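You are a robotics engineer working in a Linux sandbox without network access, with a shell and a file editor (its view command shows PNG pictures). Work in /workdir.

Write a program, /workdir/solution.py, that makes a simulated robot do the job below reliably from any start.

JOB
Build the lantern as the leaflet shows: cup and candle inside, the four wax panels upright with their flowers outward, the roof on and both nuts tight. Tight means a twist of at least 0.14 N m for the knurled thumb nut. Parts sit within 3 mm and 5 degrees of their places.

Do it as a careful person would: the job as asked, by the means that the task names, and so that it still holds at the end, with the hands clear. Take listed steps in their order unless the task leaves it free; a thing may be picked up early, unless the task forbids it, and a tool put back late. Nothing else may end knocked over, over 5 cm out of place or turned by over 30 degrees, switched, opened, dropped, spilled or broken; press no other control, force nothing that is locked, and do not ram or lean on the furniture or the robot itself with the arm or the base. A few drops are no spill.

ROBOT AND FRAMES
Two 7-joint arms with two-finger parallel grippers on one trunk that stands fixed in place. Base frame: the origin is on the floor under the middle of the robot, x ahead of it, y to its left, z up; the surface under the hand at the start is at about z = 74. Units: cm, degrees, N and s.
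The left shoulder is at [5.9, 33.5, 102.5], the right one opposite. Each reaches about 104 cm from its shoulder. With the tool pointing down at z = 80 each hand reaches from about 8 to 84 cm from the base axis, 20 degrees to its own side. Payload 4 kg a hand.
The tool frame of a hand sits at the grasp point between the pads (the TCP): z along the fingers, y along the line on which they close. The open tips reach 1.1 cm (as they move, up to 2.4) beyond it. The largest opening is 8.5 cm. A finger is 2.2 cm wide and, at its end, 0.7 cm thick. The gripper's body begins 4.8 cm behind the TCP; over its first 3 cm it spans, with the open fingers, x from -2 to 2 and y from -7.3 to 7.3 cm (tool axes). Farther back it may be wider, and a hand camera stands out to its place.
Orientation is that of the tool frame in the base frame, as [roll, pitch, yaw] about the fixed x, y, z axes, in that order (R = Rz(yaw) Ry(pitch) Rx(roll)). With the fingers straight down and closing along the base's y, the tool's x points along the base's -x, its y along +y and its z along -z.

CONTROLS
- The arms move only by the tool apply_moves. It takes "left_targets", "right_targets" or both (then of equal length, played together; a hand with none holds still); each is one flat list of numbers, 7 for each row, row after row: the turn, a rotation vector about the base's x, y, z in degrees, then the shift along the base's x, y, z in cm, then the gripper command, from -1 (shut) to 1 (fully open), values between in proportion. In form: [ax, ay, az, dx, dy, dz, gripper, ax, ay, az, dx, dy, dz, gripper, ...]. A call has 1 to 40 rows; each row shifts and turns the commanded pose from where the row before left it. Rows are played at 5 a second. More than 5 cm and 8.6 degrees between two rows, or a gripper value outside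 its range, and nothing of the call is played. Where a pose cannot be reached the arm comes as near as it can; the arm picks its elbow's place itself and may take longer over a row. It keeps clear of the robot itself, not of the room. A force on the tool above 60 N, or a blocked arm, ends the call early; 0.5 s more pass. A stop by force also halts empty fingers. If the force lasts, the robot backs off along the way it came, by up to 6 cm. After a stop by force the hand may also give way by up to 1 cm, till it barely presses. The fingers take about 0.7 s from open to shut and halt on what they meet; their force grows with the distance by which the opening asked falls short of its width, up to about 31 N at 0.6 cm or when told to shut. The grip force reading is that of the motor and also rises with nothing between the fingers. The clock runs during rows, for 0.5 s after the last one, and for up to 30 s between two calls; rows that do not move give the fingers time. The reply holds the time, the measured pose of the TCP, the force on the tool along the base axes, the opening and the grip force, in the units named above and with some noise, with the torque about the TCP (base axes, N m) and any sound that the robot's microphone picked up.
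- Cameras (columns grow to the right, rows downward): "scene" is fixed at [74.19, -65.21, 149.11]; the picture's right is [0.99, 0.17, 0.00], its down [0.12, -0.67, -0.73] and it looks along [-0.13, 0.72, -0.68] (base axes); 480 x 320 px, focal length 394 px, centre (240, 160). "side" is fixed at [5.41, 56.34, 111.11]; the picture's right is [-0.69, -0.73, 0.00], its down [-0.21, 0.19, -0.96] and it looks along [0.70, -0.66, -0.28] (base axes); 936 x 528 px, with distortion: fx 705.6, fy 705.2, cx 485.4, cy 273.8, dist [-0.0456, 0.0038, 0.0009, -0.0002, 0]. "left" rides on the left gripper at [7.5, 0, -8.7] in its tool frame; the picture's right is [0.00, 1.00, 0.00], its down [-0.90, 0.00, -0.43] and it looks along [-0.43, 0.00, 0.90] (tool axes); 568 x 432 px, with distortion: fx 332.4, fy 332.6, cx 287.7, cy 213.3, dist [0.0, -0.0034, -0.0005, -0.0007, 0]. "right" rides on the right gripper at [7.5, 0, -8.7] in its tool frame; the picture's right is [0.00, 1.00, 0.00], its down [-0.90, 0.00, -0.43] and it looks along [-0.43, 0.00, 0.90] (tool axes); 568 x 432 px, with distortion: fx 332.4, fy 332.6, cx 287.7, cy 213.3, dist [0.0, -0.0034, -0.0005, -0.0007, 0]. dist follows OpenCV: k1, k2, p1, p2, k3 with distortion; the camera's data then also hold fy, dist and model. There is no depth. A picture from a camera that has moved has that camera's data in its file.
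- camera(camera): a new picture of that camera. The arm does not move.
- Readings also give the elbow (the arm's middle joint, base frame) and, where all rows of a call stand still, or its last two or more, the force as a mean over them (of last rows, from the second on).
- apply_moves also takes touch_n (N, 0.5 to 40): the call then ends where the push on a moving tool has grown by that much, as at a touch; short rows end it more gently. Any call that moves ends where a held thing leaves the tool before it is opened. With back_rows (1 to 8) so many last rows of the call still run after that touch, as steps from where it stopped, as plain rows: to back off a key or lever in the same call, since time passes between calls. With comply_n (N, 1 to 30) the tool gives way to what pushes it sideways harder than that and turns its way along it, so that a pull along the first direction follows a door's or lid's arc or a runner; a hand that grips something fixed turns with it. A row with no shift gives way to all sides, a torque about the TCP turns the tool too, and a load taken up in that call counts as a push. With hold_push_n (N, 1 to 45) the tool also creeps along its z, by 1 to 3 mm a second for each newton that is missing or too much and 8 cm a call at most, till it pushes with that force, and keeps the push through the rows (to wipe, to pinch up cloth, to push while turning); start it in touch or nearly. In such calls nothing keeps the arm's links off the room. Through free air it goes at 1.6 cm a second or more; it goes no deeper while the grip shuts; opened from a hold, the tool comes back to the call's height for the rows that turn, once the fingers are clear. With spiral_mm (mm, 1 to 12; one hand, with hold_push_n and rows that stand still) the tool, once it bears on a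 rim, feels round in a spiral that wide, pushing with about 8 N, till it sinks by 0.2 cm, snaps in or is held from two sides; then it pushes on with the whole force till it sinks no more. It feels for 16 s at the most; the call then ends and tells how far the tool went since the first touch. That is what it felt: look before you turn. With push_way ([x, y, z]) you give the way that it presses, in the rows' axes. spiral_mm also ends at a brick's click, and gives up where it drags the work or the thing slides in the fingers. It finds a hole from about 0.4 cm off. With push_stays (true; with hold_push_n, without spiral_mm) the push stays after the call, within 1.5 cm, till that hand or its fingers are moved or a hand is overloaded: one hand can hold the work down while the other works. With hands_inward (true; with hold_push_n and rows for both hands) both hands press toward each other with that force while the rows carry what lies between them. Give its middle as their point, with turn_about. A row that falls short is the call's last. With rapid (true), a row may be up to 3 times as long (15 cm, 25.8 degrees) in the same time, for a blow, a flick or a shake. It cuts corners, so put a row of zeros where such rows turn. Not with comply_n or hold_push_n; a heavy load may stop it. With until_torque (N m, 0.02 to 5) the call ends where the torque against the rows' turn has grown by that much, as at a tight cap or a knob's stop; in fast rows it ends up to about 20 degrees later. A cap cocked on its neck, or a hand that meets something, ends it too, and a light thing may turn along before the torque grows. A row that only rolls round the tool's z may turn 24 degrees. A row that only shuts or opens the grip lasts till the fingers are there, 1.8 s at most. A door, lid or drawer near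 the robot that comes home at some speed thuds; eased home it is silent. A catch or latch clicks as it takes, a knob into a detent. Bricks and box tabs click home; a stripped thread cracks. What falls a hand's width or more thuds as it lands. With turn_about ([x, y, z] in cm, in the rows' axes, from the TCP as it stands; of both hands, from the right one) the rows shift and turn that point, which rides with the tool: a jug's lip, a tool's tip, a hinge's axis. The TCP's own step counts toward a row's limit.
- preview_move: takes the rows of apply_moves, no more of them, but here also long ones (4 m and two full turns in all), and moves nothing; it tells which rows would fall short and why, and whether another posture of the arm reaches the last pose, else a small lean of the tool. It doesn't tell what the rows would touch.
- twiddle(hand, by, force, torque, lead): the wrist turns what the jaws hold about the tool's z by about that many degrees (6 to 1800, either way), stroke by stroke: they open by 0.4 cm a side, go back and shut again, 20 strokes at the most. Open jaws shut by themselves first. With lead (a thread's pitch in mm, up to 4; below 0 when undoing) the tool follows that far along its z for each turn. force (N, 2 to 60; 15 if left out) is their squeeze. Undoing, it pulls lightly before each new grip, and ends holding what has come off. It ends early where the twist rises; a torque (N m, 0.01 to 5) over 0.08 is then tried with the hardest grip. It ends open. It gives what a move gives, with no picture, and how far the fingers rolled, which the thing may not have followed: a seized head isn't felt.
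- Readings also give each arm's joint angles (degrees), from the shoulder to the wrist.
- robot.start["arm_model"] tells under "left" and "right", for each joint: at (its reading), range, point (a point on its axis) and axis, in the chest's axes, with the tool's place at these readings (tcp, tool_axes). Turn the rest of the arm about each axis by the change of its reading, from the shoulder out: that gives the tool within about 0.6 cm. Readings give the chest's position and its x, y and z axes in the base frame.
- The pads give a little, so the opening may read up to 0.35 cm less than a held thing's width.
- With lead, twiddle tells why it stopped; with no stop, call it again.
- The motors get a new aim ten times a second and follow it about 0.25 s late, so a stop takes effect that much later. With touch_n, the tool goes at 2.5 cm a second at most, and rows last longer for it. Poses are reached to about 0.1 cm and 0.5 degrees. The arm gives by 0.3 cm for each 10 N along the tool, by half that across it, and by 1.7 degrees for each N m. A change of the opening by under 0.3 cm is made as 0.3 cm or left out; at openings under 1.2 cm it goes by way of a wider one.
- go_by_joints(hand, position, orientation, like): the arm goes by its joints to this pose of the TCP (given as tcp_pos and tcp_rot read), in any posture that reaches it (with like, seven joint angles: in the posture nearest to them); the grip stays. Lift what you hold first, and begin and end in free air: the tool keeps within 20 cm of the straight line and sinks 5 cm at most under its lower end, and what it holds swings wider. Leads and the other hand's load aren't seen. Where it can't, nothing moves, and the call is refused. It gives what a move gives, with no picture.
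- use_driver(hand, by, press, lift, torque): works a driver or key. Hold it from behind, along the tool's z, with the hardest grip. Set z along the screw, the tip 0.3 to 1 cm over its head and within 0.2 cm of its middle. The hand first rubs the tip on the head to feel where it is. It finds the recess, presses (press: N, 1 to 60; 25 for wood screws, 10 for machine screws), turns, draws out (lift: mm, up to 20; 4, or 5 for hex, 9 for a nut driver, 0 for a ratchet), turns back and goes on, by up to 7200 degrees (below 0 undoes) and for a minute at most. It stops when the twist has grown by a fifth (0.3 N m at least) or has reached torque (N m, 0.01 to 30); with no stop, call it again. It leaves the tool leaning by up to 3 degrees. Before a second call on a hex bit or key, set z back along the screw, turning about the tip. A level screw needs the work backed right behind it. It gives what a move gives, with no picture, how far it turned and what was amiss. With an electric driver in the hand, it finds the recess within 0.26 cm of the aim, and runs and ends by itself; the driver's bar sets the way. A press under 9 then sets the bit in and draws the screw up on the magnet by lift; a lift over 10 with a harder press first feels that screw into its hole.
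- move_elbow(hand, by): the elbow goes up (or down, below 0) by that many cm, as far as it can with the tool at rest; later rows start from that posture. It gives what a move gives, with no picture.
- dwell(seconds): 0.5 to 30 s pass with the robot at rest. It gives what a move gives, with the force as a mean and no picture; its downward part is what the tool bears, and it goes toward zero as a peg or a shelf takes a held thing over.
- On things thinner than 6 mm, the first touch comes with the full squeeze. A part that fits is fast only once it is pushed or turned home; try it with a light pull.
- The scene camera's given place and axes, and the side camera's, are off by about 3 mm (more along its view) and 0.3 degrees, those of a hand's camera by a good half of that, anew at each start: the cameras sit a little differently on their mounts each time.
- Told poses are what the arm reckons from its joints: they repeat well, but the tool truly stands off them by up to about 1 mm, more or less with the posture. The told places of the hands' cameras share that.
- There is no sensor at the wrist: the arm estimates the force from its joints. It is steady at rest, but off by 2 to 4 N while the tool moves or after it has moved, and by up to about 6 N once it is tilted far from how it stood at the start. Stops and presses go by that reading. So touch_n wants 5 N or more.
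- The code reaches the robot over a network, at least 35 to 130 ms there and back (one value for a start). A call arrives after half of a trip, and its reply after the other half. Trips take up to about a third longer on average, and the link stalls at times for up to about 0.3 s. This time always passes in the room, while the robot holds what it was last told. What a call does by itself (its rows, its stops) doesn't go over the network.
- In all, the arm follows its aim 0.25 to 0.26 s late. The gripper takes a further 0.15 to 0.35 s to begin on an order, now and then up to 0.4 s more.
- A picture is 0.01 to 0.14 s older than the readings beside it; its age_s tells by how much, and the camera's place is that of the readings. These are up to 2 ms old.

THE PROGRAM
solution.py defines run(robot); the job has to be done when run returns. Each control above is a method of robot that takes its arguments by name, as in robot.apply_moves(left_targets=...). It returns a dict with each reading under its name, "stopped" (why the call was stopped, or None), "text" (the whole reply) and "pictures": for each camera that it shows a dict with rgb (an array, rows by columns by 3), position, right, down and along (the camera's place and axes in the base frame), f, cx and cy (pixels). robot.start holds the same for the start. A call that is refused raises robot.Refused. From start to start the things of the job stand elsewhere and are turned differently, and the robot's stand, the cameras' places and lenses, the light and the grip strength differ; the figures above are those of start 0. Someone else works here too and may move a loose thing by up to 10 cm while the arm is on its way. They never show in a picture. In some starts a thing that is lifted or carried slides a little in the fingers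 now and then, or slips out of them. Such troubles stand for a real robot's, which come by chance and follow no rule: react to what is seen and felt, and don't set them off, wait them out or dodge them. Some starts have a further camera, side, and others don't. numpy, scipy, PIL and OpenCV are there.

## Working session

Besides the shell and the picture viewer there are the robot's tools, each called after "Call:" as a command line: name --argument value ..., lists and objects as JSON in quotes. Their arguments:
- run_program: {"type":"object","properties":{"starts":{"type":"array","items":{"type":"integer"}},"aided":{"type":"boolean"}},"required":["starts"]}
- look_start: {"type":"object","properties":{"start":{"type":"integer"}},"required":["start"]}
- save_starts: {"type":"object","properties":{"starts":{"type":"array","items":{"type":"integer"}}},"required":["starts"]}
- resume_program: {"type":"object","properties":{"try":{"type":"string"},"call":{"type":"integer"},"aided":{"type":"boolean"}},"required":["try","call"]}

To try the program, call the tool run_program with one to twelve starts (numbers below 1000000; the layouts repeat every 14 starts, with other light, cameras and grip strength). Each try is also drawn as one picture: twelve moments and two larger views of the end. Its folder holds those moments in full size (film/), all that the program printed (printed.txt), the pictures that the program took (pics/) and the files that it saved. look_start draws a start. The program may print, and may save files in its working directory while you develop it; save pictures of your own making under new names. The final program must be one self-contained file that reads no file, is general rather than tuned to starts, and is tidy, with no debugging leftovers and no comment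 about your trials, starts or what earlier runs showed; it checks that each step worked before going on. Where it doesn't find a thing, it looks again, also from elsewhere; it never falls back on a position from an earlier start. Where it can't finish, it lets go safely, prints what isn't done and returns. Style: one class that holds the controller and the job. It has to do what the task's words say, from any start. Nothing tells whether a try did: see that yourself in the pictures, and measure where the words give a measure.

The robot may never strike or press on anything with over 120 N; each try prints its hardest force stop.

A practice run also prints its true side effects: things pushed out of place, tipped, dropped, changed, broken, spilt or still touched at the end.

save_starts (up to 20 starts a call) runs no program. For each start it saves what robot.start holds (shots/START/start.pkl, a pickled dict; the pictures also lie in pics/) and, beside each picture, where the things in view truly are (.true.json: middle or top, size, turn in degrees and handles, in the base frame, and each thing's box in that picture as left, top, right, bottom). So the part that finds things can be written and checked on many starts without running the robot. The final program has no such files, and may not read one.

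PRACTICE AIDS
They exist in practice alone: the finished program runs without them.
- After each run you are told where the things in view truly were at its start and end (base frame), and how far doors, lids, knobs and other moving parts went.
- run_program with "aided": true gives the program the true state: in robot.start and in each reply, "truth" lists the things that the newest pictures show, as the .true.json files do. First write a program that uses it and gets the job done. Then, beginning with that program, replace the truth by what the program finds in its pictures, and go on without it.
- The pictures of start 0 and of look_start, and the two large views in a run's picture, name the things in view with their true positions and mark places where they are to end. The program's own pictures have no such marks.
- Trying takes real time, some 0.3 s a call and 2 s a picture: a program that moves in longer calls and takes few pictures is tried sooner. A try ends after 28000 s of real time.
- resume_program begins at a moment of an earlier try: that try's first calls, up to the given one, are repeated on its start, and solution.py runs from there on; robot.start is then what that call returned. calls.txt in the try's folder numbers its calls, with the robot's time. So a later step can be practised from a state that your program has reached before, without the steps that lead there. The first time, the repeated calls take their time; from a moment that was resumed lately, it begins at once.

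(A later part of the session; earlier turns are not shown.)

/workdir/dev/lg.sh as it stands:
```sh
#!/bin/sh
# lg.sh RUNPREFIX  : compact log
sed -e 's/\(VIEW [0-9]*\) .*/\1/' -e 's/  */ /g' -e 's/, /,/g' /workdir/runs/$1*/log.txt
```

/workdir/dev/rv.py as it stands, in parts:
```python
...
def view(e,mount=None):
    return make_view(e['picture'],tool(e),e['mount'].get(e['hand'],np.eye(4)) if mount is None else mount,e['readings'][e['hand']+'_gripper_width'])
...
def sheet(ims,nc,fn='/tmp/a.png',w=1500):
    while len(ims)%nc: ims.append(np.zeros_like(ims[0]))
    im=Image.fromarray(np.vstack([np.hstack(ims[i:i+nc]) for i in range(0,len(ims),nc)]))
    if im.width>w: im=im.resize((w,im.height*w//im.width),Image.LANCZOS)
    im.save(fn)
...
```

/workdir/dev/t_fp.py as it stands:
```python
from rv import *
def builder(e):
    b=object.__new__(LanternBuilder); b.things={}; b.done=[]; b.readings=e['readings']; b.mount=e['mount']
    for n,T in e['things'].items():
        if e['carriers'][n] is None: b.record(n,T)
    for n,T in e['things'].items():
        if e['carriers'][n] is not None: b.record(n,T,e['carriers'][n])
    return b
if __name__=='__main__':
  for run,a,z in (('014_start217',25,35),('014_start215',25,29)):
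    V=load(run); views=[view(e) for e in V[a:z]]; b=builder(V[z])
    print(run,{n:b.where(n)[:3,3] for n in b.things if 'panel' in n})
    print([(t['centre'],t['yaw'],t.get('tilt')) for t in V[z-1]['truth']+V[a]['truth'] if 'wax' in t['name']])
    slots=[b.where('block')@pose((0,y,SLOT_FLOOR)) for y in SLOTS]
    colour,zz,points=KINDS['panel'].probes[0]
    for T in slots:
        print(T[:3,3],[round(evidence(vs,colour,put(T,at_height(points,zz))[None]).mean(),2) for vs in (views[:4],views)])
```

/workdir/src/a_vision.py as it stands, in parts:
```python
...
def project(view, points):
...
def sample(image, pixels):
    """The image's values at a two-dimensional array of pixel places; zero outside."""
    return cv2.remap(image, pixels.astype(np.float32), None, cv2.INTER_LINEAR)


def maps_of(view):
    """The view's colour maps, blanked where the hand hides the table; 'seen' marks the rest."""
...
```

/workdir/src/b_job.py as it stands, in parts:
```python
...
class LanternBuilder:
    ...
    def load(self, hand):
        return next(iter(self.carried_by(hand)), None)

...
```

Call:
run_program --starts '[220,221,222,223,224,225,226,227,228,229,230,231]' --aided true

```text
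start 220: the program ran to its end; ended at 871 s after 311 calls; force stops 0; side effects: none; picture: runs/015_start220/film.png
truly, at the start (base frame, cm): lantern frame middle [69.5, 10.2, 79.0], turned -56.0 degrees; candle cup middle [63.2, -0.3, 75.1], turned 58.0 degrees; votive candle middle [72.3, -19.8, 76.7], turned -61.0 degrees; flower wax panel middle [51.7, 19.2, 78.2], turned -58.0 degrees; flower wax panel middle [55.8, 21.8, 78.2], turned -58.0 degrees; flower wax panel middle [59.8, 24.3, 78.2], turned -58.0 degrees; flower wax panel middle [63.9, 26.9, 78.2], turned -58.0 degrees; lantern roof middle [87.9, -5.8, 76.3], turned -56.0 degrees; knurled thumb nut middle [49.1, 1.6, 74.8], turned -13.0 degrees; knurled thumb nut middle [81.3, 4.2, 74.8], turned -36.0 degrees; slotted panel block middle [57.8, 23.0, 75.0], turned -58.0 degrees
truly, at the end (base frame, cm): lantern frame middle [63.9, 12.2, 79.0], turned -55.0 degrees; candle cup middle [63.9, 12.2, 76.0], turned 48.0 degrees; votive candle middle [63.9, 12.1, 77.8], turned -86.0 degrees; flower wax panel middle [60.3, 9.7, 79.0], turned -55.0 degrees; flower wax panel middle [66.4, 8.6, 79.0], turned 35.0 degrees; flower wax panel middle [61.4, 15.9, 79.0], turned -145.0 degrees; flower wax panel middle [67.5, 14.6, 79.0], turned 125.0 degrees; lantern roof middle [63.9, 12.2, 85.0], turned -55.0 degrees; knurled thumb nut middle [57.5, 13.4, 83.8], turned -67.0 degrees; knurled thumb nut middle [70.2, 11.1, 83.8], turned -55.0 degrees; slotted panel block middle [57.8, 23.0, 75.0], turned -58.0 degrees
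Setback: the panel 4 slipped out of the fingers.
The lantern is built.

start 221: the program ran to its end; ended at 408 s after 240 calls; force stops 0; side effects: none; picture: runs/015_start221/film.png
truly, at the start (base frame, cm): lantern frame middle [67.7, 5.3, 79.0], turned -129.0 degrees; candle cup middle [80.1, -8.3, 75.1], turned 64.0 degrees; votive candle middle [57.6, -13.8, 76.7], turned 85.0 degrees; flower wax panel middle [40.2, -1.7, 78.2], turned -36.0 degrees; flower wax panel middle [43.0, 2.2, 78.2], turned -36.0 degrees; flower wax panel middle [45.9, 6.0, 78.2], turned -36.0 degrees; flower wax panel middle [48.7, 9.9, 78.2], turned -36.0 degrees; lantern roof middle [72.3, -28.7, 76.3], turned -138.0 degrees; knurled thumb nut middle [56.6, -6.3, 74.8], turned 98.0 degrees; knurled thumb nut middle [69.2, -8.1, 74.8], turned -153.0 degrees; lantern leaflet middle [77.1, 25.7, 87.3], turned -51.0 degrees; slotted panel block middle [44.5, 4.1, 75.0], turned -36.0 degrees
truly, at the end (base frame, cm): lantern frame middle [63.8, 11.5, 79.0], turned -143.0 degrees; candle cup middle [63.9, 11.5, 76.0], turned 70.0 degrees; votive candle middle [63.9, 11.4, 77.8], turned 77.0 degrees; flower wax panel middle [67.4, 14.1, 79.0], turned 127.0 degrees; flower wax panel middle [61.2, 15.0, 79.0], turned -143.0 degrees; flower wax panel middle [60.4, 8.9, 79.0], turned -53.0 degrees; flower wax panel middle [66.5, 7.9, 79.0], turned 37.0 degrees; lantern roof middle [72.3, -28.7, 76.3], turned -138.0 degrees; knurled thumb nut middle [56.6, -6.3, 74.8], turned 98.0 degrees; knurled thumb nut middle [69.2, -8.1, 74.8], turned -153.0 degrees; lantern leaflet middle [77.1, 25.7, 87.3], turned -51.0 degrees; slotted panel block middle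 [44.5, 4.1, 75.0], turned -36.0 degrees
Setback: there is no way to bring the roof within reach.
Setback: there is no way to bring the roof within reach.
Setback: there is no way to bring the roof within reach.
Setback: there is no way to bring the roof within reach.
Setback: there is no way to bring the roof within reach.
Not done: roof, nut 1, nut 2.

start 222: the program ran to its end; ended at 949 s after 343 calls; force stops 0; side effects: none; picture: runs/015_start222/film.png
truly, at the start (base frame, cm): lantern frame middle [70.5, 1.1, 79.0], turned 30.0 degrees; candle cup middle [86.8, -17.9, 75.1], turned -159.0 degrees; votive candle middle [55.2, -7.3, 76.7], turned -57.0 degrees; flower wax panel middle [50.6, 13.1, 78.2], turned -36.0 degrees; flower wax panel middle [53.4, 17.0, 78.2], turned -36.0 degrees; flower wax panel middle [56.3, 20.8, 78.2], turned -36.0 degrees; flower wax panel middle [59.1, 24.7, 78.2], turned -36.0 degrees; lantern roof middle [90.3, -4.4, 76.3], turned -28.0 degrees; knurled thumb nut middle [56.6, -13.4, 74.8], turned 119.0 degrees; knurled thumb nut middle [71.9, -15.5, 74.8], turned 112.0 degrees; slotted panel block middle [54.8, 18.9, 75.0], turned -36.0 degrees; lantern leaflet middle [81.4, 30.2, 87.3], turned -51.0 degrees
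truly, at the end (base frame, cm): lantern frame middle [59.7, 3.1, 79.0], turned 45.0 degrees; candle cup middle [59.7, 3.1, 76.0], turned 180.0 degrees; votive candle middle [59.8, 3.1, 77.8], turned -116.0 degrees; flower wax panel middle [56.6, 0.0, 79.0], turned -45.0 degrees; flower wax panel middle [62.8, -0.1, 79.0], turned 45.0 degrees; flower wax panel middle [56.7, 6.3, 79.0], turned -135.0 degrees; flower wax panel middle [62.8, 6.1, 79.0], turned 135.0 degrees; lantern roof middle [59.8, 3.2, 85.0], turned 45.0 degrees; knurled thumb nut middle [59.7, 9.6, 83.8], turned 108.0 degrees; knurled thumb nut middle [59.7, -3.4, 83.8], turned 134.0 degrees; slotted panel block middle [54.8, 18.9, 75.0], turned -36.0 degrees; lantern leaflet middle [81.4, 30.2, 87.3], turned -51.0 degrees
Setback: the cup is no longer where it was.
The lantern is built.

start 223: the program ran to its end; ended at 776 s after 278 calls; force stops 0; side effects: none; picture: runs/015_start223/film.png
truly, at the start (base frame, cm): lantern frame middle [56.1, -13.9, 79.0], turned 39.0 degrees; candle cup middle [72.4, -7.3, 75.1], turned 3.0 degrees; votive candle middle [61.3, -1.6, 76.7], turned 10.0 degrees; flower wax panel middle [40.0, 3.4, 78.2], turned -56.0 degrees; flower wax panel middle [44.0, 6.0, 78.2], turned -56.0 degrees; flower wax panel middle [48.0, 8.7, 78.2], turned -56.0 degrees; flower wax panel middle [52.0, 11.4, 78.2], turned -56.0 degrees; lantern roof middle [74.1, -21.6, 76.3], turned 131.0 degrees; knurled thumb nut middle [70.9, 12.7, 74.8], turned -162.0 degrees; knurled thumb nut middle [48.6, 25.9, 74.8], turned 2.0 degrees; slotted panel block middle [46.0, 7.4, 75.0], turned -56.0 degrees; lantern leaflet middle [82.6, 24.5, 87.3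], turned -50.0 degrees
truly, at the end (base frame, cm): lantern frame middle [56.1, -13.9, 79.0], turned 38.0 degrees; candle cup middle [56.1, -13.8, 76.0], turned 41.0 degrees; votive candle middle [56.1, -13.8, 77.8], turned 19.0 degrees; flower wax panel middle [53.3, -10.4, 79.0], turned -142.0 degrees; flower wax panel middle [59.5, -11.1, 79.0], turned 128.0 degrees; flower wax panel middle [58.8, -17.3, 79.0], turned 38.0 degrees; flower wax panel middle [52.6, -16.5, 79.0], turned -52.0 degrees; lantern roof middle [56.0, -13.9, 85.0], turned 38.0 degrees; knurled thumb nut middle [56.8, -7.4, 83.8], turned -179.0 degrees; knurled thumb nut middle [55.3, -20.3, 83.8], turned -74.0 degrees; slotted panel block middle [45.9, 7.3, 75.0], turned -56.0 degrees; lantern leaflet middle [82.6, 24.5, 87.3], turned -50.0 degrees
The lantern is built.

start 224: the program ran to its end; ended at 492 s after 278 calls; force stops 0; side effects: none; picture: runs/015_start224/film.png
truly, at the start (base frame, cm): lantern frame middle [67.8, 8.7, 79.0], turned -160.0 degrees; candle cup middle [64.6, -17.5, 75.1], turned 61.0 degrees; votive candle middle [71.1, -21.2, 76.7], turned -114.0 degrees; flower wax panel middle [51.1, 16.0, 78.2], turned -40.0 degrees; flower wax panel middle [54.1, 19.6, 78.2], turned -40.0 degrees; flower wax panel middle [57.2, 23.3, 78.2], turned -40.0 degrees; flower wax panel middle [60.3, 27.0, 78.2], turned -40.0 degrees; lantern roof middle [83.4, -9.5, 76.3], turned -53.0 degrees; knurled thumb nut middle [59.7, -4.6, 74.8], turned 74.0 degrees; knurled thumb nut middle [79.6, 0.6, 74.8], turned -45.0 degrees; slotted panel block middle [55.7, 21.5, 75.0], turned -40.0 degrees; lantern leaflet middle [80.9, 29.8, 87.3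], turned -40.0 degrees
truly, at the end (base frame, cm): lantern frame middle [62.7, 8.6, 79.0], turned -132.0 degrees; candle cup middle [62.7, 8.5, 76.0], turned -13.0 degrees; votive candle middle [62.8, 8.5, 77.8], turned 174.0 degrees; flower wax panel middle [59.8, 5.2, 79.0], turned -42.0 degrees; flower wax panel middle [66.0, 5.6, 79.0], turned 48.0 degrees; flower wax panel middle [59.5, 11.5, 79.0], turned -132.0 degrees; flower wax panel middle [65.7, 11.8, 79.0], turned 138.0 degrees; lantern roof middle [83.4, -9.5, 76.3], turned -53.0 degrees; knurled thumb nut middle [59.7, -4.6, 74.8], turned 74.0 degrees; knurled thumb nut middle [79.6, 0.6, 74.8], turned -45.0 degrees; slotted panel block middle [55.7, 21.5, 75.0], turned -40.0 degrees; lantern leaflet middle [80.9, 29.8, 87.3], turned -40.0 degrees
Setback: the cup is no longer where it was.
Setback: there is no way to bring the roof within reach.
Setback: there is no way to bring the roof within reach.
Setback: there is no way to bring the roof within reach.
Setback: there is no way to bring the roof within reach.
Not done: roof, nut 1, nut 2.

start 225: the program ran to its end; ended at 930 s after 315 calls; force stops 0; side effects: none; picture: runs/015_start225/film.png
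truly, at the start (base frame, cm): lantern frame middle [70.0, 4.1, 79.0], turned 109.0 degrees; candle cup middle [67.8, -17.2, 75.1], turned -165.0 degrees; votive candle middle [73.5, -12.5, 76.7], turned -127.0 degrees; flower wax panel middle [45.8, 6.6, 78.2], turned -37.0 degrees; flower wax panel middle [48.7, 10.5, 78.2], turned -37.0 degrees; flower wax panel middle [51.6, 14.3, 78.2], turned -37.0 degrees; flower wax panel middle [54.5, 18.1, 78.2], turned -37.0 degrees; lantern roof middle [88.5, -16.5, 76.3], turned 117.0 degrees; knurled thumb nut middle [76.2, -20.4, 74.8], turned -16.0 degrees; knurled thumb nut middle [51.5, -10.4, 74.8], turned -89.0 degrees; slotted panel block middle [50.2, 12.4, 75.0], turned -37.0 degrees; lantern leaflet middle [89.6, 14.3, 87.3], turned -42.0 degrees
truly, at the end (base frame, cm): lantern frame middle [57.8, -1.4, 79.0], turned 136.0 degrees; candle cup middle [57.8, -1.3, 76.0], turned -134.0 degrees; votive candle middle [57.9, -1.4, 77.8], turned -95.0 degrees; flower wax panel middle [54.7, -4.6, 79.0], turned -44.0 degrees; flower wax panel middle [60.9, -4.5, 79.0], turned 46.0 degrees; flower wax panel middle [54.6, 1.7, 79.0], turned -134.0 degrees; flower wax panel middle [60.9, 1.8, 79.0], turned 136.0 degrees; lantern roof middle [57.8, -1.4, 85.0], turned 136.0 degrees; knurled thumb nut middle [64.3, -1.2, 83.8], turned -7.0 degrees; knurled thumb nut middle [51.3, -1.6, 83.8], turned -53.0 degrees; slotted panel block middle [50.1, 12.4, 75.0], turned -37.0 degrees
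Setback: the nut 1 does not sit as it should.
The lantern is built.

start 226: the program ran to its end; ended at 888 s after 326 calls; force stops 0; side effects: none; picture: runs/015_start226/film.png
truly, at the start (base frame, cm): lantern frame middle [56.0, 0.9, 79.0], turned 135.0 degrees; candle cup middle [62.3, 18.0, 75.1], turned 93.0 degrees; votive candle middle [54.0, -15.1, 76.7], turned 150.0 degrees; flower wax panel middle [39.8, 2.4, 78.2], turned -39.0 degrees; flower wax panel middle [42.8, 6.2, 78.2], turned -39.0 degrees; flower wax panel middle [45.8, 9.9, 78.2], turned -39.0 degrees; flower wax panel middle [48.8, 13.7, 78.2], turned -39.0 degrees; lantern roof middle [70.8, -4.2, 76.3], turned -139.0 degrees; knurled thumb nut middle [59.5, 26.9, 74.8], turned 136.0 degrees; knurled thumb nut middle [65.1, 5.2, 74.8], turned 59.0 degrees; slotted panel block middle [44.3, 8.0, 75.0], turned -39.0 degrees
truly, at the end (base frame, cm): lantern frame middle [56.0, 1.0, 79.0], turned 135.0 degrees; candle cup middle [56.0, 0.9, 76.0], turned 63.0 degrees; votive candle middle [56.1, 1.0, 77.8], turned 180.0 degrees; flower wax panel middle [59.1, -2.2, 79.0], turned 45.0 degrees; flower wax panel middle [52.9, -2.2, 79.0], turned -45.0 degrees; flower wax panel middle [52.9, 4.0, 79.0], turned -135.0 degrees; flower wax panel middle [59.1, 4.0, 79.0], turned 135.0 degrees; lantern roof middle [56.0, 0.9, 85.0], turned 135.0 degrees; knurled thumb nut middle [49.5, 0.9, 83.8], turned 62.0 degrees; knurled thumb nut middle [62.5, 1.0, 83.8], turned -23.0 degrees; slotted panel block middle [44.2, 7.9, 75.0], turned -39.0 degrees
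Setback: the panel 1 slipped out of the fingers.
Setback: the nut 2 slipped out of the fingers.
The lantern is built.

start 227: the program ran to its end; ended at 932 s after 336 calls; force stops 0; side effects: none; picture: runs/015_start227/film.png
truly, at the start (base frame, cm): lantern frame middle [60.0, 0.0, 79.0], turned -58.0 degrees; candle cup middle [71.6, -29.1, 75.1], turned -77.0 degrees; votive candle middle [71.2, 5.1, 76.7], turned 126.0 degrees; flower wax panel middle [49.4, 10.1, 78.2], turned -28.0 degrees; flower wax panel middle [51.7, 14.3, 78.2], turned -28.0 degrees; flower wax panel middle [53.9, 18.5, 78.2], turned -28.0 degrees; flower wax panel middle [56.2, 22.8, 78.2], turned -28.0 degrees; lantern roof middle [79.3, -13.0, 76.3], turned 161.0 degrees; knurled thumb nut middle [34.5, 4.5, 74.8], turned 148.0 degrees; knurled thumb nut middle [46.3, -6.6, 74.8], turned -38.0 degrees; slotted panel block middle [52.8, 16.4, 75.0], turned -28.0 degrees
truly, at the end (base frame, cm): lantern frame middle [56.8, -2.1, 79.0], turned -57.0 degrees; candle cup middle [56.8, -2.1, 76.0], turned -40.0 degrees; votive candle middle [56.8, -2.2, 77.8], turned 135.0 degrees; flower wax panel middle [53.1, -4.5, 79.0], turned -57.0 degrees; flower wax panel middle [59.1, -5.8, 79.0], turned 33.0 degrees; flower wax panel middle [54.4, 1.6, 79.0], turned -147.0 degrees; flower wax panel middle [60.5, 0.2, 79.0], turned 122.0 degrees; lantern roof middle [56.8, -2.1, 85.0], turned 122.0 degrees; knurled thumb nut middle [50.4, -0.7, 83.8], turned 81.0 degrees; knurled thumb nut middle [63.1, -3.5, 83.8], turned -26.0 degrees; slotted panel block middle [52.8, 16.4, 75.0], turned -28.0 degrees; lantern leaflet middle [84.0, 20.3, 87.3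], turned -50.0 degrees
Setback: the candle is no longer where it was.
Setback: the panel 3 slipped out of the fingers.
Setback: the panel 2 slipped out of the fingers.
Setback: the roof slipped out of the fingers.
Setback: the nut 1 does not sit as it should.
Not done: nut 1.

start 228: the program ran to its end; ended at 510 s after 294 calls; force stops 0; side effects: none; picture: runs/015_start228/film.png
truly, at the start (base frame, cm): lantern frame middle [66.9, 6.8, 79.0], turned 128.0 degrees; candle cup middle [66.1, -8.4, 75.1], turned 90.0 degrees; votive candle middle [74.9, -3.0, 76.7], turned 21.0 degrees; flower wax panel middle [46.4, 14.0, 78.2], turned -48.0 degrees; flower wax panel middle [50.0, 17.3, 78.2], turned -48.0 degrees; flower wax panel middle [53.5, 20.5, 78.2], turned -48.0 degrees; flower wax panel middle [57.1, 23.7, 78.2], turned -48.0 degrees; lantern roof middle [91.1, -4.8, 76.3], turned 160.0 degrees; knurled thumb nut middle [72.1, -22.2, 74.8], turned 72.0 degrees; knurled thumb nut middle [54.2, 5.1, 74.8], turned 155.0 degrees; slotted panel block middle [51.8, 18.9, 75.0], turned -48.0 degrees
truly, at the end (base frame, cm): lantern frame middle [63.2, 10.2, 79.0], turned 127.0 degrees; candle cup middle [63.2, 10.1, 76.0], turned 82.0 degrees; votive candle middle [63.3, 10.1, 77.8], turned 28.0 degrees; flower wax panel middle [59.7, 7.5, 79.0], turned -53.0 degrees; flower wax panel middle [65.8, 6.6, 79.0], turned 37.0 degrees; flower wax panel middle [60.5, 13.7, 79.0], turned -143.0 degrees; flower wax panel middle [66.7, 12.9, 79.0], turned 128.0 degrees; lantern roof middle [91.1, -4.8, 76.3], turned 160.0 degrees; knurled thumb nut middle [72.1, -22.2, 74.8], turned 72.0 degrees; knurled thumb nut middle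 [54.2, 5.1, 74.8], turned 155.0 degrees; slotted panel block middle [51.7, 18.9, 75.0], turned -48.0 degrees
Setback: the frame slipped out of the fingers.
Setback: there is no way to bring the roof within reach.
Setback: there is no way to bring the roof within reach.
Setback: there is no way to bring the roof within reach.
Setback: there is no way to bring the roof within reach.
Not done: roof, nut 1, nut 2.

start 229: the program ran to its end; ended at 679 s after 306 calls; force stops 0; side effects: none; picture: runs/015_start229/film.png
truly, at the start (base frame, cm): lantern frame middle [58.8, -5.4, 79.0], turned 166.0 degrees; candle cup middle [74.8, -13.4, 75.1], turned -21.0 degrees; votive candle middle [81.3, -10.0, 76.7], turned 125.0 degrees; flower wax panel middle [42.1, 5.1, 78.2], turned -62.0 degrees; flower wax panel middle [46.4, 7.4, 78.2], turned -62.0 degrees; flower wax panel middle [50.6, 9.6, 78.2], turned -62.0 degrees; flower wax panel middle [54.9, 11.8, 78.2], turned -62.0 degrees; lantern roof middle [70.9, -33.4, 76.3], turned -38.0 degrees; knurled thumb nut middle [57.7, -21.9, 74.8], turned 84.0 degrees; knurled thumb nut middle [36.5, -2.3, 74.8], turned 171.0 degrees; slotted panel block middle [48.5, 8.5, 75.0], turned -62.0 degrees; lantern leaflet middle [86.3, 10.6, 87.3], turned -41.0 degrees
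truly, at the end (base frame, cm): lantern frame middle [58.7, -5.4, 79.0], turned 166.0 degrees; candle cup middle [58.8, -5.4, 76.0], turned 15.0 degrees; votive candle middle [58.8, -5.4, 77.8], turned 97.0 degrees; flower wax panel middle [54.4, -4.4, 79.0], turned -104.0 degrees; flower wax panel middle [59.8, -1.1, 79.0], turned 166.0 degrees; flower wax panel middle [57.6, -9.6, 79.0], turned -14.0 degrees; flower wax panel middle [63.0, -6.5, 79.0], turned 76.0 degrees; lantern roof middle [58.8, -5.4, 85.0], turned -14.0 degrees; knurled thumb nut middle [56.6, -15.6, 75.1], turned 8.0 degrees; knurled thumb nut middle [53.1, -8.8, 83.8], turned 86.0 degrees; slotted panel block middle [48.4, 8.4, 75.0], turned -62.0 degrees
Setback: the cup slipped out of the fingers.
Setback: the cup is no longer where it was.
Setback: the nut 1 slipped out of the fingers.
Setback: the nut 1 was not found.
Setback: the nut 1 was not found.
Not done: nut 1.

start 230: the program ran to its end; ended at 375 s after 225 calls; force stops 0; side effects: none; picture: runs/015_start230/film.png
truly, at the start (base frame, cm): lantern frame middle [59.8, 3.0, 79.0], turned -142.0 degrees; candle cup middle [70.6, -33.9, 75.1], turned 144.0 degrees; votive candle middle [55.1, -9.6, 76.7], turned 21.0 degrees; flower wax panel middle [46.4, 7.8, 78.2], turned -37.0 degrees; flower wax panel middle [49.3, 11.7, 78.2], turned -37.0 degrees; flower wax panel middle [52.2, 15.5, 78.2], turned -37.0 degrees; flower wax panel middle [55.0, 19.4, 78.2], turned -37.0 degrees; lantern roof middle [74.1, -11.3, 76.3], turned -90.0 degrees; knurled thumb nut middle [52.6, -15.1, 74.8], turned -120.0 degrees; knurled thumb nut middle [66.5, -23.7, 74.8], turned -75.0 degrees; slotted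 panel block middle [50.7, 13.6, 75.0], turned -37.0 degrees; lantern leaflet middle [78.9, 19.3, 87.3], turned -45.0 degrees
truly, at the end (base frame, cm): lantern frame middle [59.8, 3.0, 79.0], turned -142.0 degrees; candle cup middle [59.9, 3.0, 76.0], turned 108.0 degrees; votive candle middle [59.9, 2.9, 77.8], turned 60.0 degrees; flower wax panel middle [56.4, 0.2, 79.0], turned -52.0 degrees; flower wax panel middle [62.6, -0.5, 79.0], turned 38.0 degrees; flower wax panel middle [53.2, 14.7, 78.2], turned -37.0 degrees; flower wax panel middle [55.0, 19.4, 78.2], turned -37.0 degrees; lantern roof middle [74.1, -11.3, 76.3], turned -90.0 degrees; knurled thumb nut middle [52.6, -15.1, 74.8], turned -120.0 degrees; knurled thumb nut middle [66.5, -23.7, 74.8], turned -75.0 degrees; slotted panel block middle [50.7, 13.6, 75.0], turned -37.0 degrees; lantern leaflet middle [78.9, 19.3, 87.3], turned -45.0 degrees
Setback: the cup is no longer where it was.
Setback: the panel 2 does not sit right in the fingers.
Setback: the panel 2 is no longer where it was.
Setback: the panel 2 is no longer where it was.
Setback: the panel 2 is no longer where it was.
Not done: panel 1, panel 2, roof, nut 1, nut 2.

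start 231: the program ran to its end; ended at 866 s after 303 calls; force stops 0; side effects: none; picture: runs/015_start231/film.png
truly, at the start (base frame, cm): lantern frame middle [73.3, 15.5, 79.0], turned 173.0 degrees; candle cup middle [61.2, -9.4, 75.1], turned 131.0 degrees; votive candle middle [56.1, 6.5, 76.7], turned 137.0 degrees; flower wax panel middle [47.2, 15.6, 78.2], turned -55.0 degrees; flower wax panel middle [51.1, 18.4, 78.2], turned -55.0 degrees; flower wax panel middle [55.1, 21.2, 78.2], turned -55.0 degrees; flower wax panel middle [59.0, 23.9, 78.2], turned -55.0 degrees; lantern roof middle [86.8, -3.5, 76.3], turned -44.0 degrees; knurled thumb nut middle [92.3, 4.7, 74.8], turned -58.0 degrees; knurled thumb nut middle [69.5, -4.5, 74.8], turned 137.0 degrees; slotted panel block middle [53.1, 19.8, 75.0], turned -55.0 degrees
truly, at the end (base frame, cm): lantern frame middle [67.7, 29.7, 79.0], turned -143.0 degrees; candle cup middle [67.7, 29.7, 76.0], turned -162.0 degrees; votive candle middle [67.8, 29.7, 77.8], turned -156.0 degrees; flower wax panel middle [64.2, 27.1, 79.0], turned -53.0 degrees; flower wax panel middle [70.4, 26.2, 79.0], turned 37.0 degrees; flower wax panel middle [71.2, 32.4, 79.0], turned 127.0 degrees; flower wax panel middle [65.1, 33.3, 79.0], turned -143.0 degrees; lantern roof middle [67.7, 29.8, 85.0], turned 37.0 degrees; knurled thumb nut middle [68.6, 36.2, 83.8], turned 0.0 degrees; knurled thumb nut middle [66.8, 23.3, 83.8], turned 84.0 degrees; slotted panel block middle [53.1, 19.8, 75.0], turned -55.0 degrees
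The lantern is built.
```

```bash
cd /workdir
grep -h INSPECT runs/015*/log.txt | sed 's/[][]/ /g' | awk '{k=$2; o=($2=="panel"||$2=="nut")?1:0; x=$(3+o);y=$(4+o);z=$(5+o); r=sqrt($(6+o)^2+$(7+o)^2+$(8+o)^2); n[k]++; if(sqrt(x*x+y*y)>mx[k])mx[k]=sqrt(x*x+y*y); if(z>hz[k])hz[k]=z; if(z<lz[k])lz[k]=z; if(r>mr[k])mr[k]=r} END{for(k in n) print k,n[k],"xy",mx[k],"z",lz[k],hz[k],"rot",mr[k]}'; grep -h 'INSPECT nut' runs/015*/log.txt; for r in 220 226 227 228 229; do echo == $r; dev/lg.sh 015_start$r | grep -B3 'slipped out' | grep -v '^ !' | grep -v '^--' | cut -c1-100,175-300; done
```

```text
nut 16 xy 0.383275 z -0.02 0.16 rot 0.745453
panel 46 xy 0.182483 z -0.09 0.19 rot 1.1833
candle 12 xy 0.199249 z  0.25 rot 0.715612
cup 12 xy 0.151327 z  0.24 rot 0.902441
roof 8 xy 0.219317 z  0.08 rot 0.821036
  INSPECT nut 2 [-0.   -0.06  0.04] [-0.37  0.63 -0.  ]
  INSPECT nut 1 [-0.13 -0.12  0.14] [-0.11 -0.45 -0.  ]
  INSPECT nut 2 [ 0.03 -0.06  0.03] [-0.1  -0.09  0.  ]
  INSPECT nut 1 [-0.01 -0.06  0.08] [ 0.26  0.48 -0.  ]
  INSPECT nut 1 [-0.02 -0.05  0.03] [-0.29  0.14  0.  ]
  INSPECT nut 2 [-0.07  0.    0.06] [-0.63  0.19  0.  ]
  INSPECT nut 2 [-0.04  0.11  0.06] [ 0.74 -0.09 -0.  ]
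  INSPECT nut 1 [-0.02 -0.34  0.06] [0.02 0.23 0.  ]
  INSPECT nut 1 [-0.24  0.01 -0.02] [ 0.5  -0.08  0.  ]
  INSPECT nut 1 [-0.01  0.14  0.01] [ 0.48 -0.14 -0.  ]
  INSPECT nut 2 [-0.1   0.04  0.06] [-0.23  0.3   0.  ]
  INSPECT nut 2 [0.04 0.03 0.  ] [-0.42  0.46  0.  ]
  INSPECT nut 1 [-0.05 -0.38  0.07] [ 0.66 -0.25 -0.  ]
  INSPECT nut 2 [-0.08  0.02  0.16] [-0.51  0.44 -0.  ]
  INSPECT nut 1 [0.01 0.04 0.05] [-0.18 -0.35 -0.  ]
  INSPECT nut 2 [ 0.11 -0.04  0.04] [ 0.09 -0.06  0.  ]
== 220
 #101 apply l n1 t168.8 p[51.69,19.24,81.63] r[180.0,0.1,-57.2] F[-0.5,-2.1,-0.6] w0.48 g26.4 J3,7 -
 > seat left frame <[0. 4.4 1.4] y180.0 t0.0>
 #102 apply l n11 t170.3 p[51.7,19.23,90.99] r[180.0,0.0,-57.1] F[-1.1,-1.2,-0.5] w0.0 g21.2 J3,7 -1ommanded pose is now the measured one L<[51.71 19.21 83.96] y-57.1 t0.1>
== 226
 > seat right frame <[ 0. -4.4 1.4] y0.0 t0.0>
 #152 apply r n31 t260.5 p[49.49,13.0,93.05] r[-179.8,0.1,127.1] F[-1.7,1.2,-1.9] w0.0 g29.0 J3,7 -2commanded pose is now the measured one L<[49.49 12.97 85.97] y-52.9 t0.2>
 TEXT heard: thud
 > seat left frame <[4.6 4.6 9.6] y180.0 t0.0>
 #250 apply l n18 t406.2 p[58.6,24.25,92.23] r[-179.8,-0.1,-4.2] F[0.8,0.5,-1.1] w0.0 g29.0 J3,7 2.8anded pose is now the measured one L<[58.57 24.26 89.34] y-4.4 t0.2>
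 TEXT heard: thud
== 227
 #132 apply r n1 t239.1 p[51.6,14.3,81.62] r[179.8,-0.1,-27.9] F[1.5,-0.7,0.6] w0.48 g35.3 J3,7 0.7,
 > seat right frame <[-4.4 0. 1.4] y-90.0 t0.0>
 #133 apply r n15 t240.6 p[51.6,14.19,90.93] r[179.8,-0.1,-27.9] F[-0.1,0.8,1.1] w0.0 g30.0 J3,7 1.0mmanded pose is now the measured one L<[51.64 14.14 83.91] y-27.9 t0.2>
 #178 apply l n1 t315.4 p[53.88,18.46,81.58] r[179.6,0.1,-27.6] F[0.7,2.8,1.1] w0.48 g35.0 J3,7 -11.
 > seat left frame <[ 4.4 -0. 1.4] y90.0 t0.0>
 #179 apply l n23 t316.9 p[53.87,18.5,91.54] r[179.6,0.1,-27.6] F[-0.4,1.4,1.7] w0.0 g27.8 J3,7 -12.anded pose is now the measured one L<[53.85 18.45 84.56] y-27.6 t0.4>
 #247 apply r n1 t433.5 p[79.09,-13.18,78.7] r[-179.8,-10.3,11.2] F[0.7,-0.3,2.0] w3.28 g37.3 J3,7 -
 > set_down right <[ 70. -15. 74.] y71.4 t0.0> 1.50
 #248 apply r n6 t435.2 p[69.78,-15.03,80.23] r[-180.0,-10.0,11.7] F[0.2,-1.6,-0.4] w0.0 g20.0 J3,7  commanded pose is now the measured one L<[ 69.94 -15. 75.53] y71.7 t0.3>
== 228
 #36 apply l n1 t75.0 p[60.78,7.59,82.2] r[179.9,0.3,-52.4] F[-0.4,-0.1,2.0] w1.6 g22.9 J3,7 -14.0,1
 > set_down left <[63. 10. 74.] y127.5 t0.0> 1.50
 #37 apply l n5 t76.3 p[56.83,10.74,83.73] r[-179.6,0.0,-52.4] F[0.7,0.1,1.8] w0.0 g18.3 J3,7 -14.5,nded pose is now the measured one L<[63.04 9.98 75.58] y127.6 t0.5>
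== 229
 #27 apply r n1 t55.8 p[74.55,-13.48,77.13] r[179.9,-9.9,14.8] F[-0.4,0.0,2.7] w4.4 g30.6 J3,7 -8.9,
 > set_down right <[ 70. -15. 74.] y-0.0 t0.0> 1.50
 #28 apply r n5 t57.6 p[69.82,-15.13,78.63] r[-180.0,-10.0,15.3] F[-0.7,-1.0,2.6] w1.76 g2.1 J3,7 -1commanded pose is now the measured one L<[ 70.04 -15.07 75.5 ] y0.3 t0.1>
 > seat right frame <[-4.6 -4.6 9.6] y180.0 t0.0>
 #255 apply r n17 t576.2 p[57.69,-21.71,92.16] r[179.9,-0.4,29.5] F[0.0,1.3,-0.8] w0.0 g24.6 J3,7 -7ommanded pose is now the measured one L<[ 57.75 -21.68 89.3 ] y29.5 t0.5>
 TEXT heard: thud
```

```bash
cd /workdir
cd dev && cat > t_table.py <<'E'
from t_fp import *
ims=[]
xs,ys=np.arange(105,20,-.25),np.arange(50,-50,-.25)
grid=np.stack(np.meshgrid(xs,ys,[74.],indexing='ij'),-1)[:,:,0]
for d in sorted(glob.glob('/workdir/runs/015*')):
    V=load(d.split('/')[-1]); views=[view(e,V[-1]['mount'][e['hand']]) for e in V[:4]]
    num=0;den=0
    for v in views:
        px=project(v,grid); w=sample(maps_of(v)['seen'],px); num=num+sample(v.rgb,px)*w[...,None]; den=den+w
    im=np.clip(num/np.maximum(den,1e-3)[...,None],0,255).astype(np.uint8); cv2.putText(im,d[-3:],(4,22),0,.8,(255,255,0),2); ims.append(im)
sheet(ims,4,w=1600)
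E
python t_table.py
```

```text
(no output)
```

View /tmp/a.png

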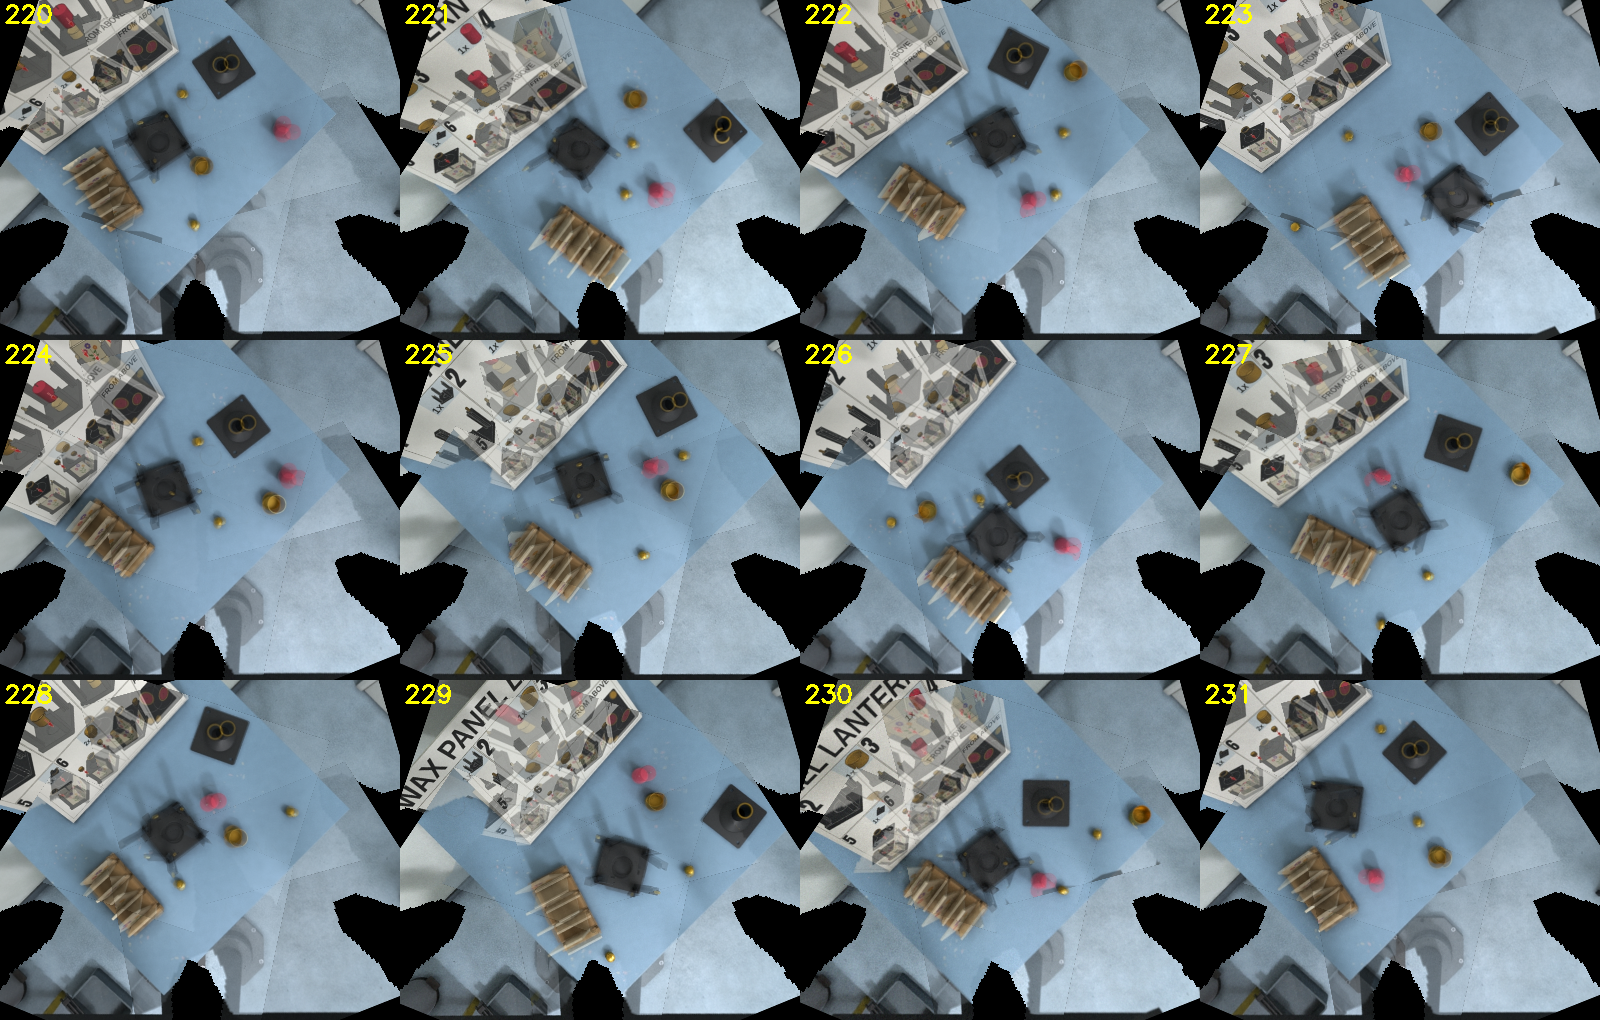

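```bash
cd /workdir/dev && cat > t_table.py <<'E'
from t_fp import *
ims=[]
xs,ys=np.arange(105,20,-.5),np.arange(50,-50,-.5)
grid=np.stack(np.meshgrid(xs,ys,[74.],indexing='ij'),-1)[:,:,0]
for d in sorted(glob.glob('/workdir/runs/01[45]*')):
    V=load(d.split('/')[-1]); views=[view(e,V[-1]['mount'].get(e['hand'],np.eye(4))) for e in V[:4]]
    num=0;den=0
    for v in views:
        px=project(v,grid); w=sample(maps_of(v)['seen'],px); r,g,b=np.moveaxis(cv2.GaussianBlur(v.rgb,(0,0),2),-1,0)
        num=num+sample((b-r)/(b+r+20),px)*w; den=den+w
    bl=num/np.maximum(den,1e-3)
    im=cv2.applyColorMap(np.clip((bl-.05)/.2*255,0,255).astype(np.uint8),cv2.COLORMAP_TURBO)[...,::-1].copy(); cv2.putText(im,d[-3:],(4,18),0,.6,(255,255,255),2); ims.append(im)
sheet(ims,6,w=1600)
E
python t_table.py
```

```text
(no output)
```

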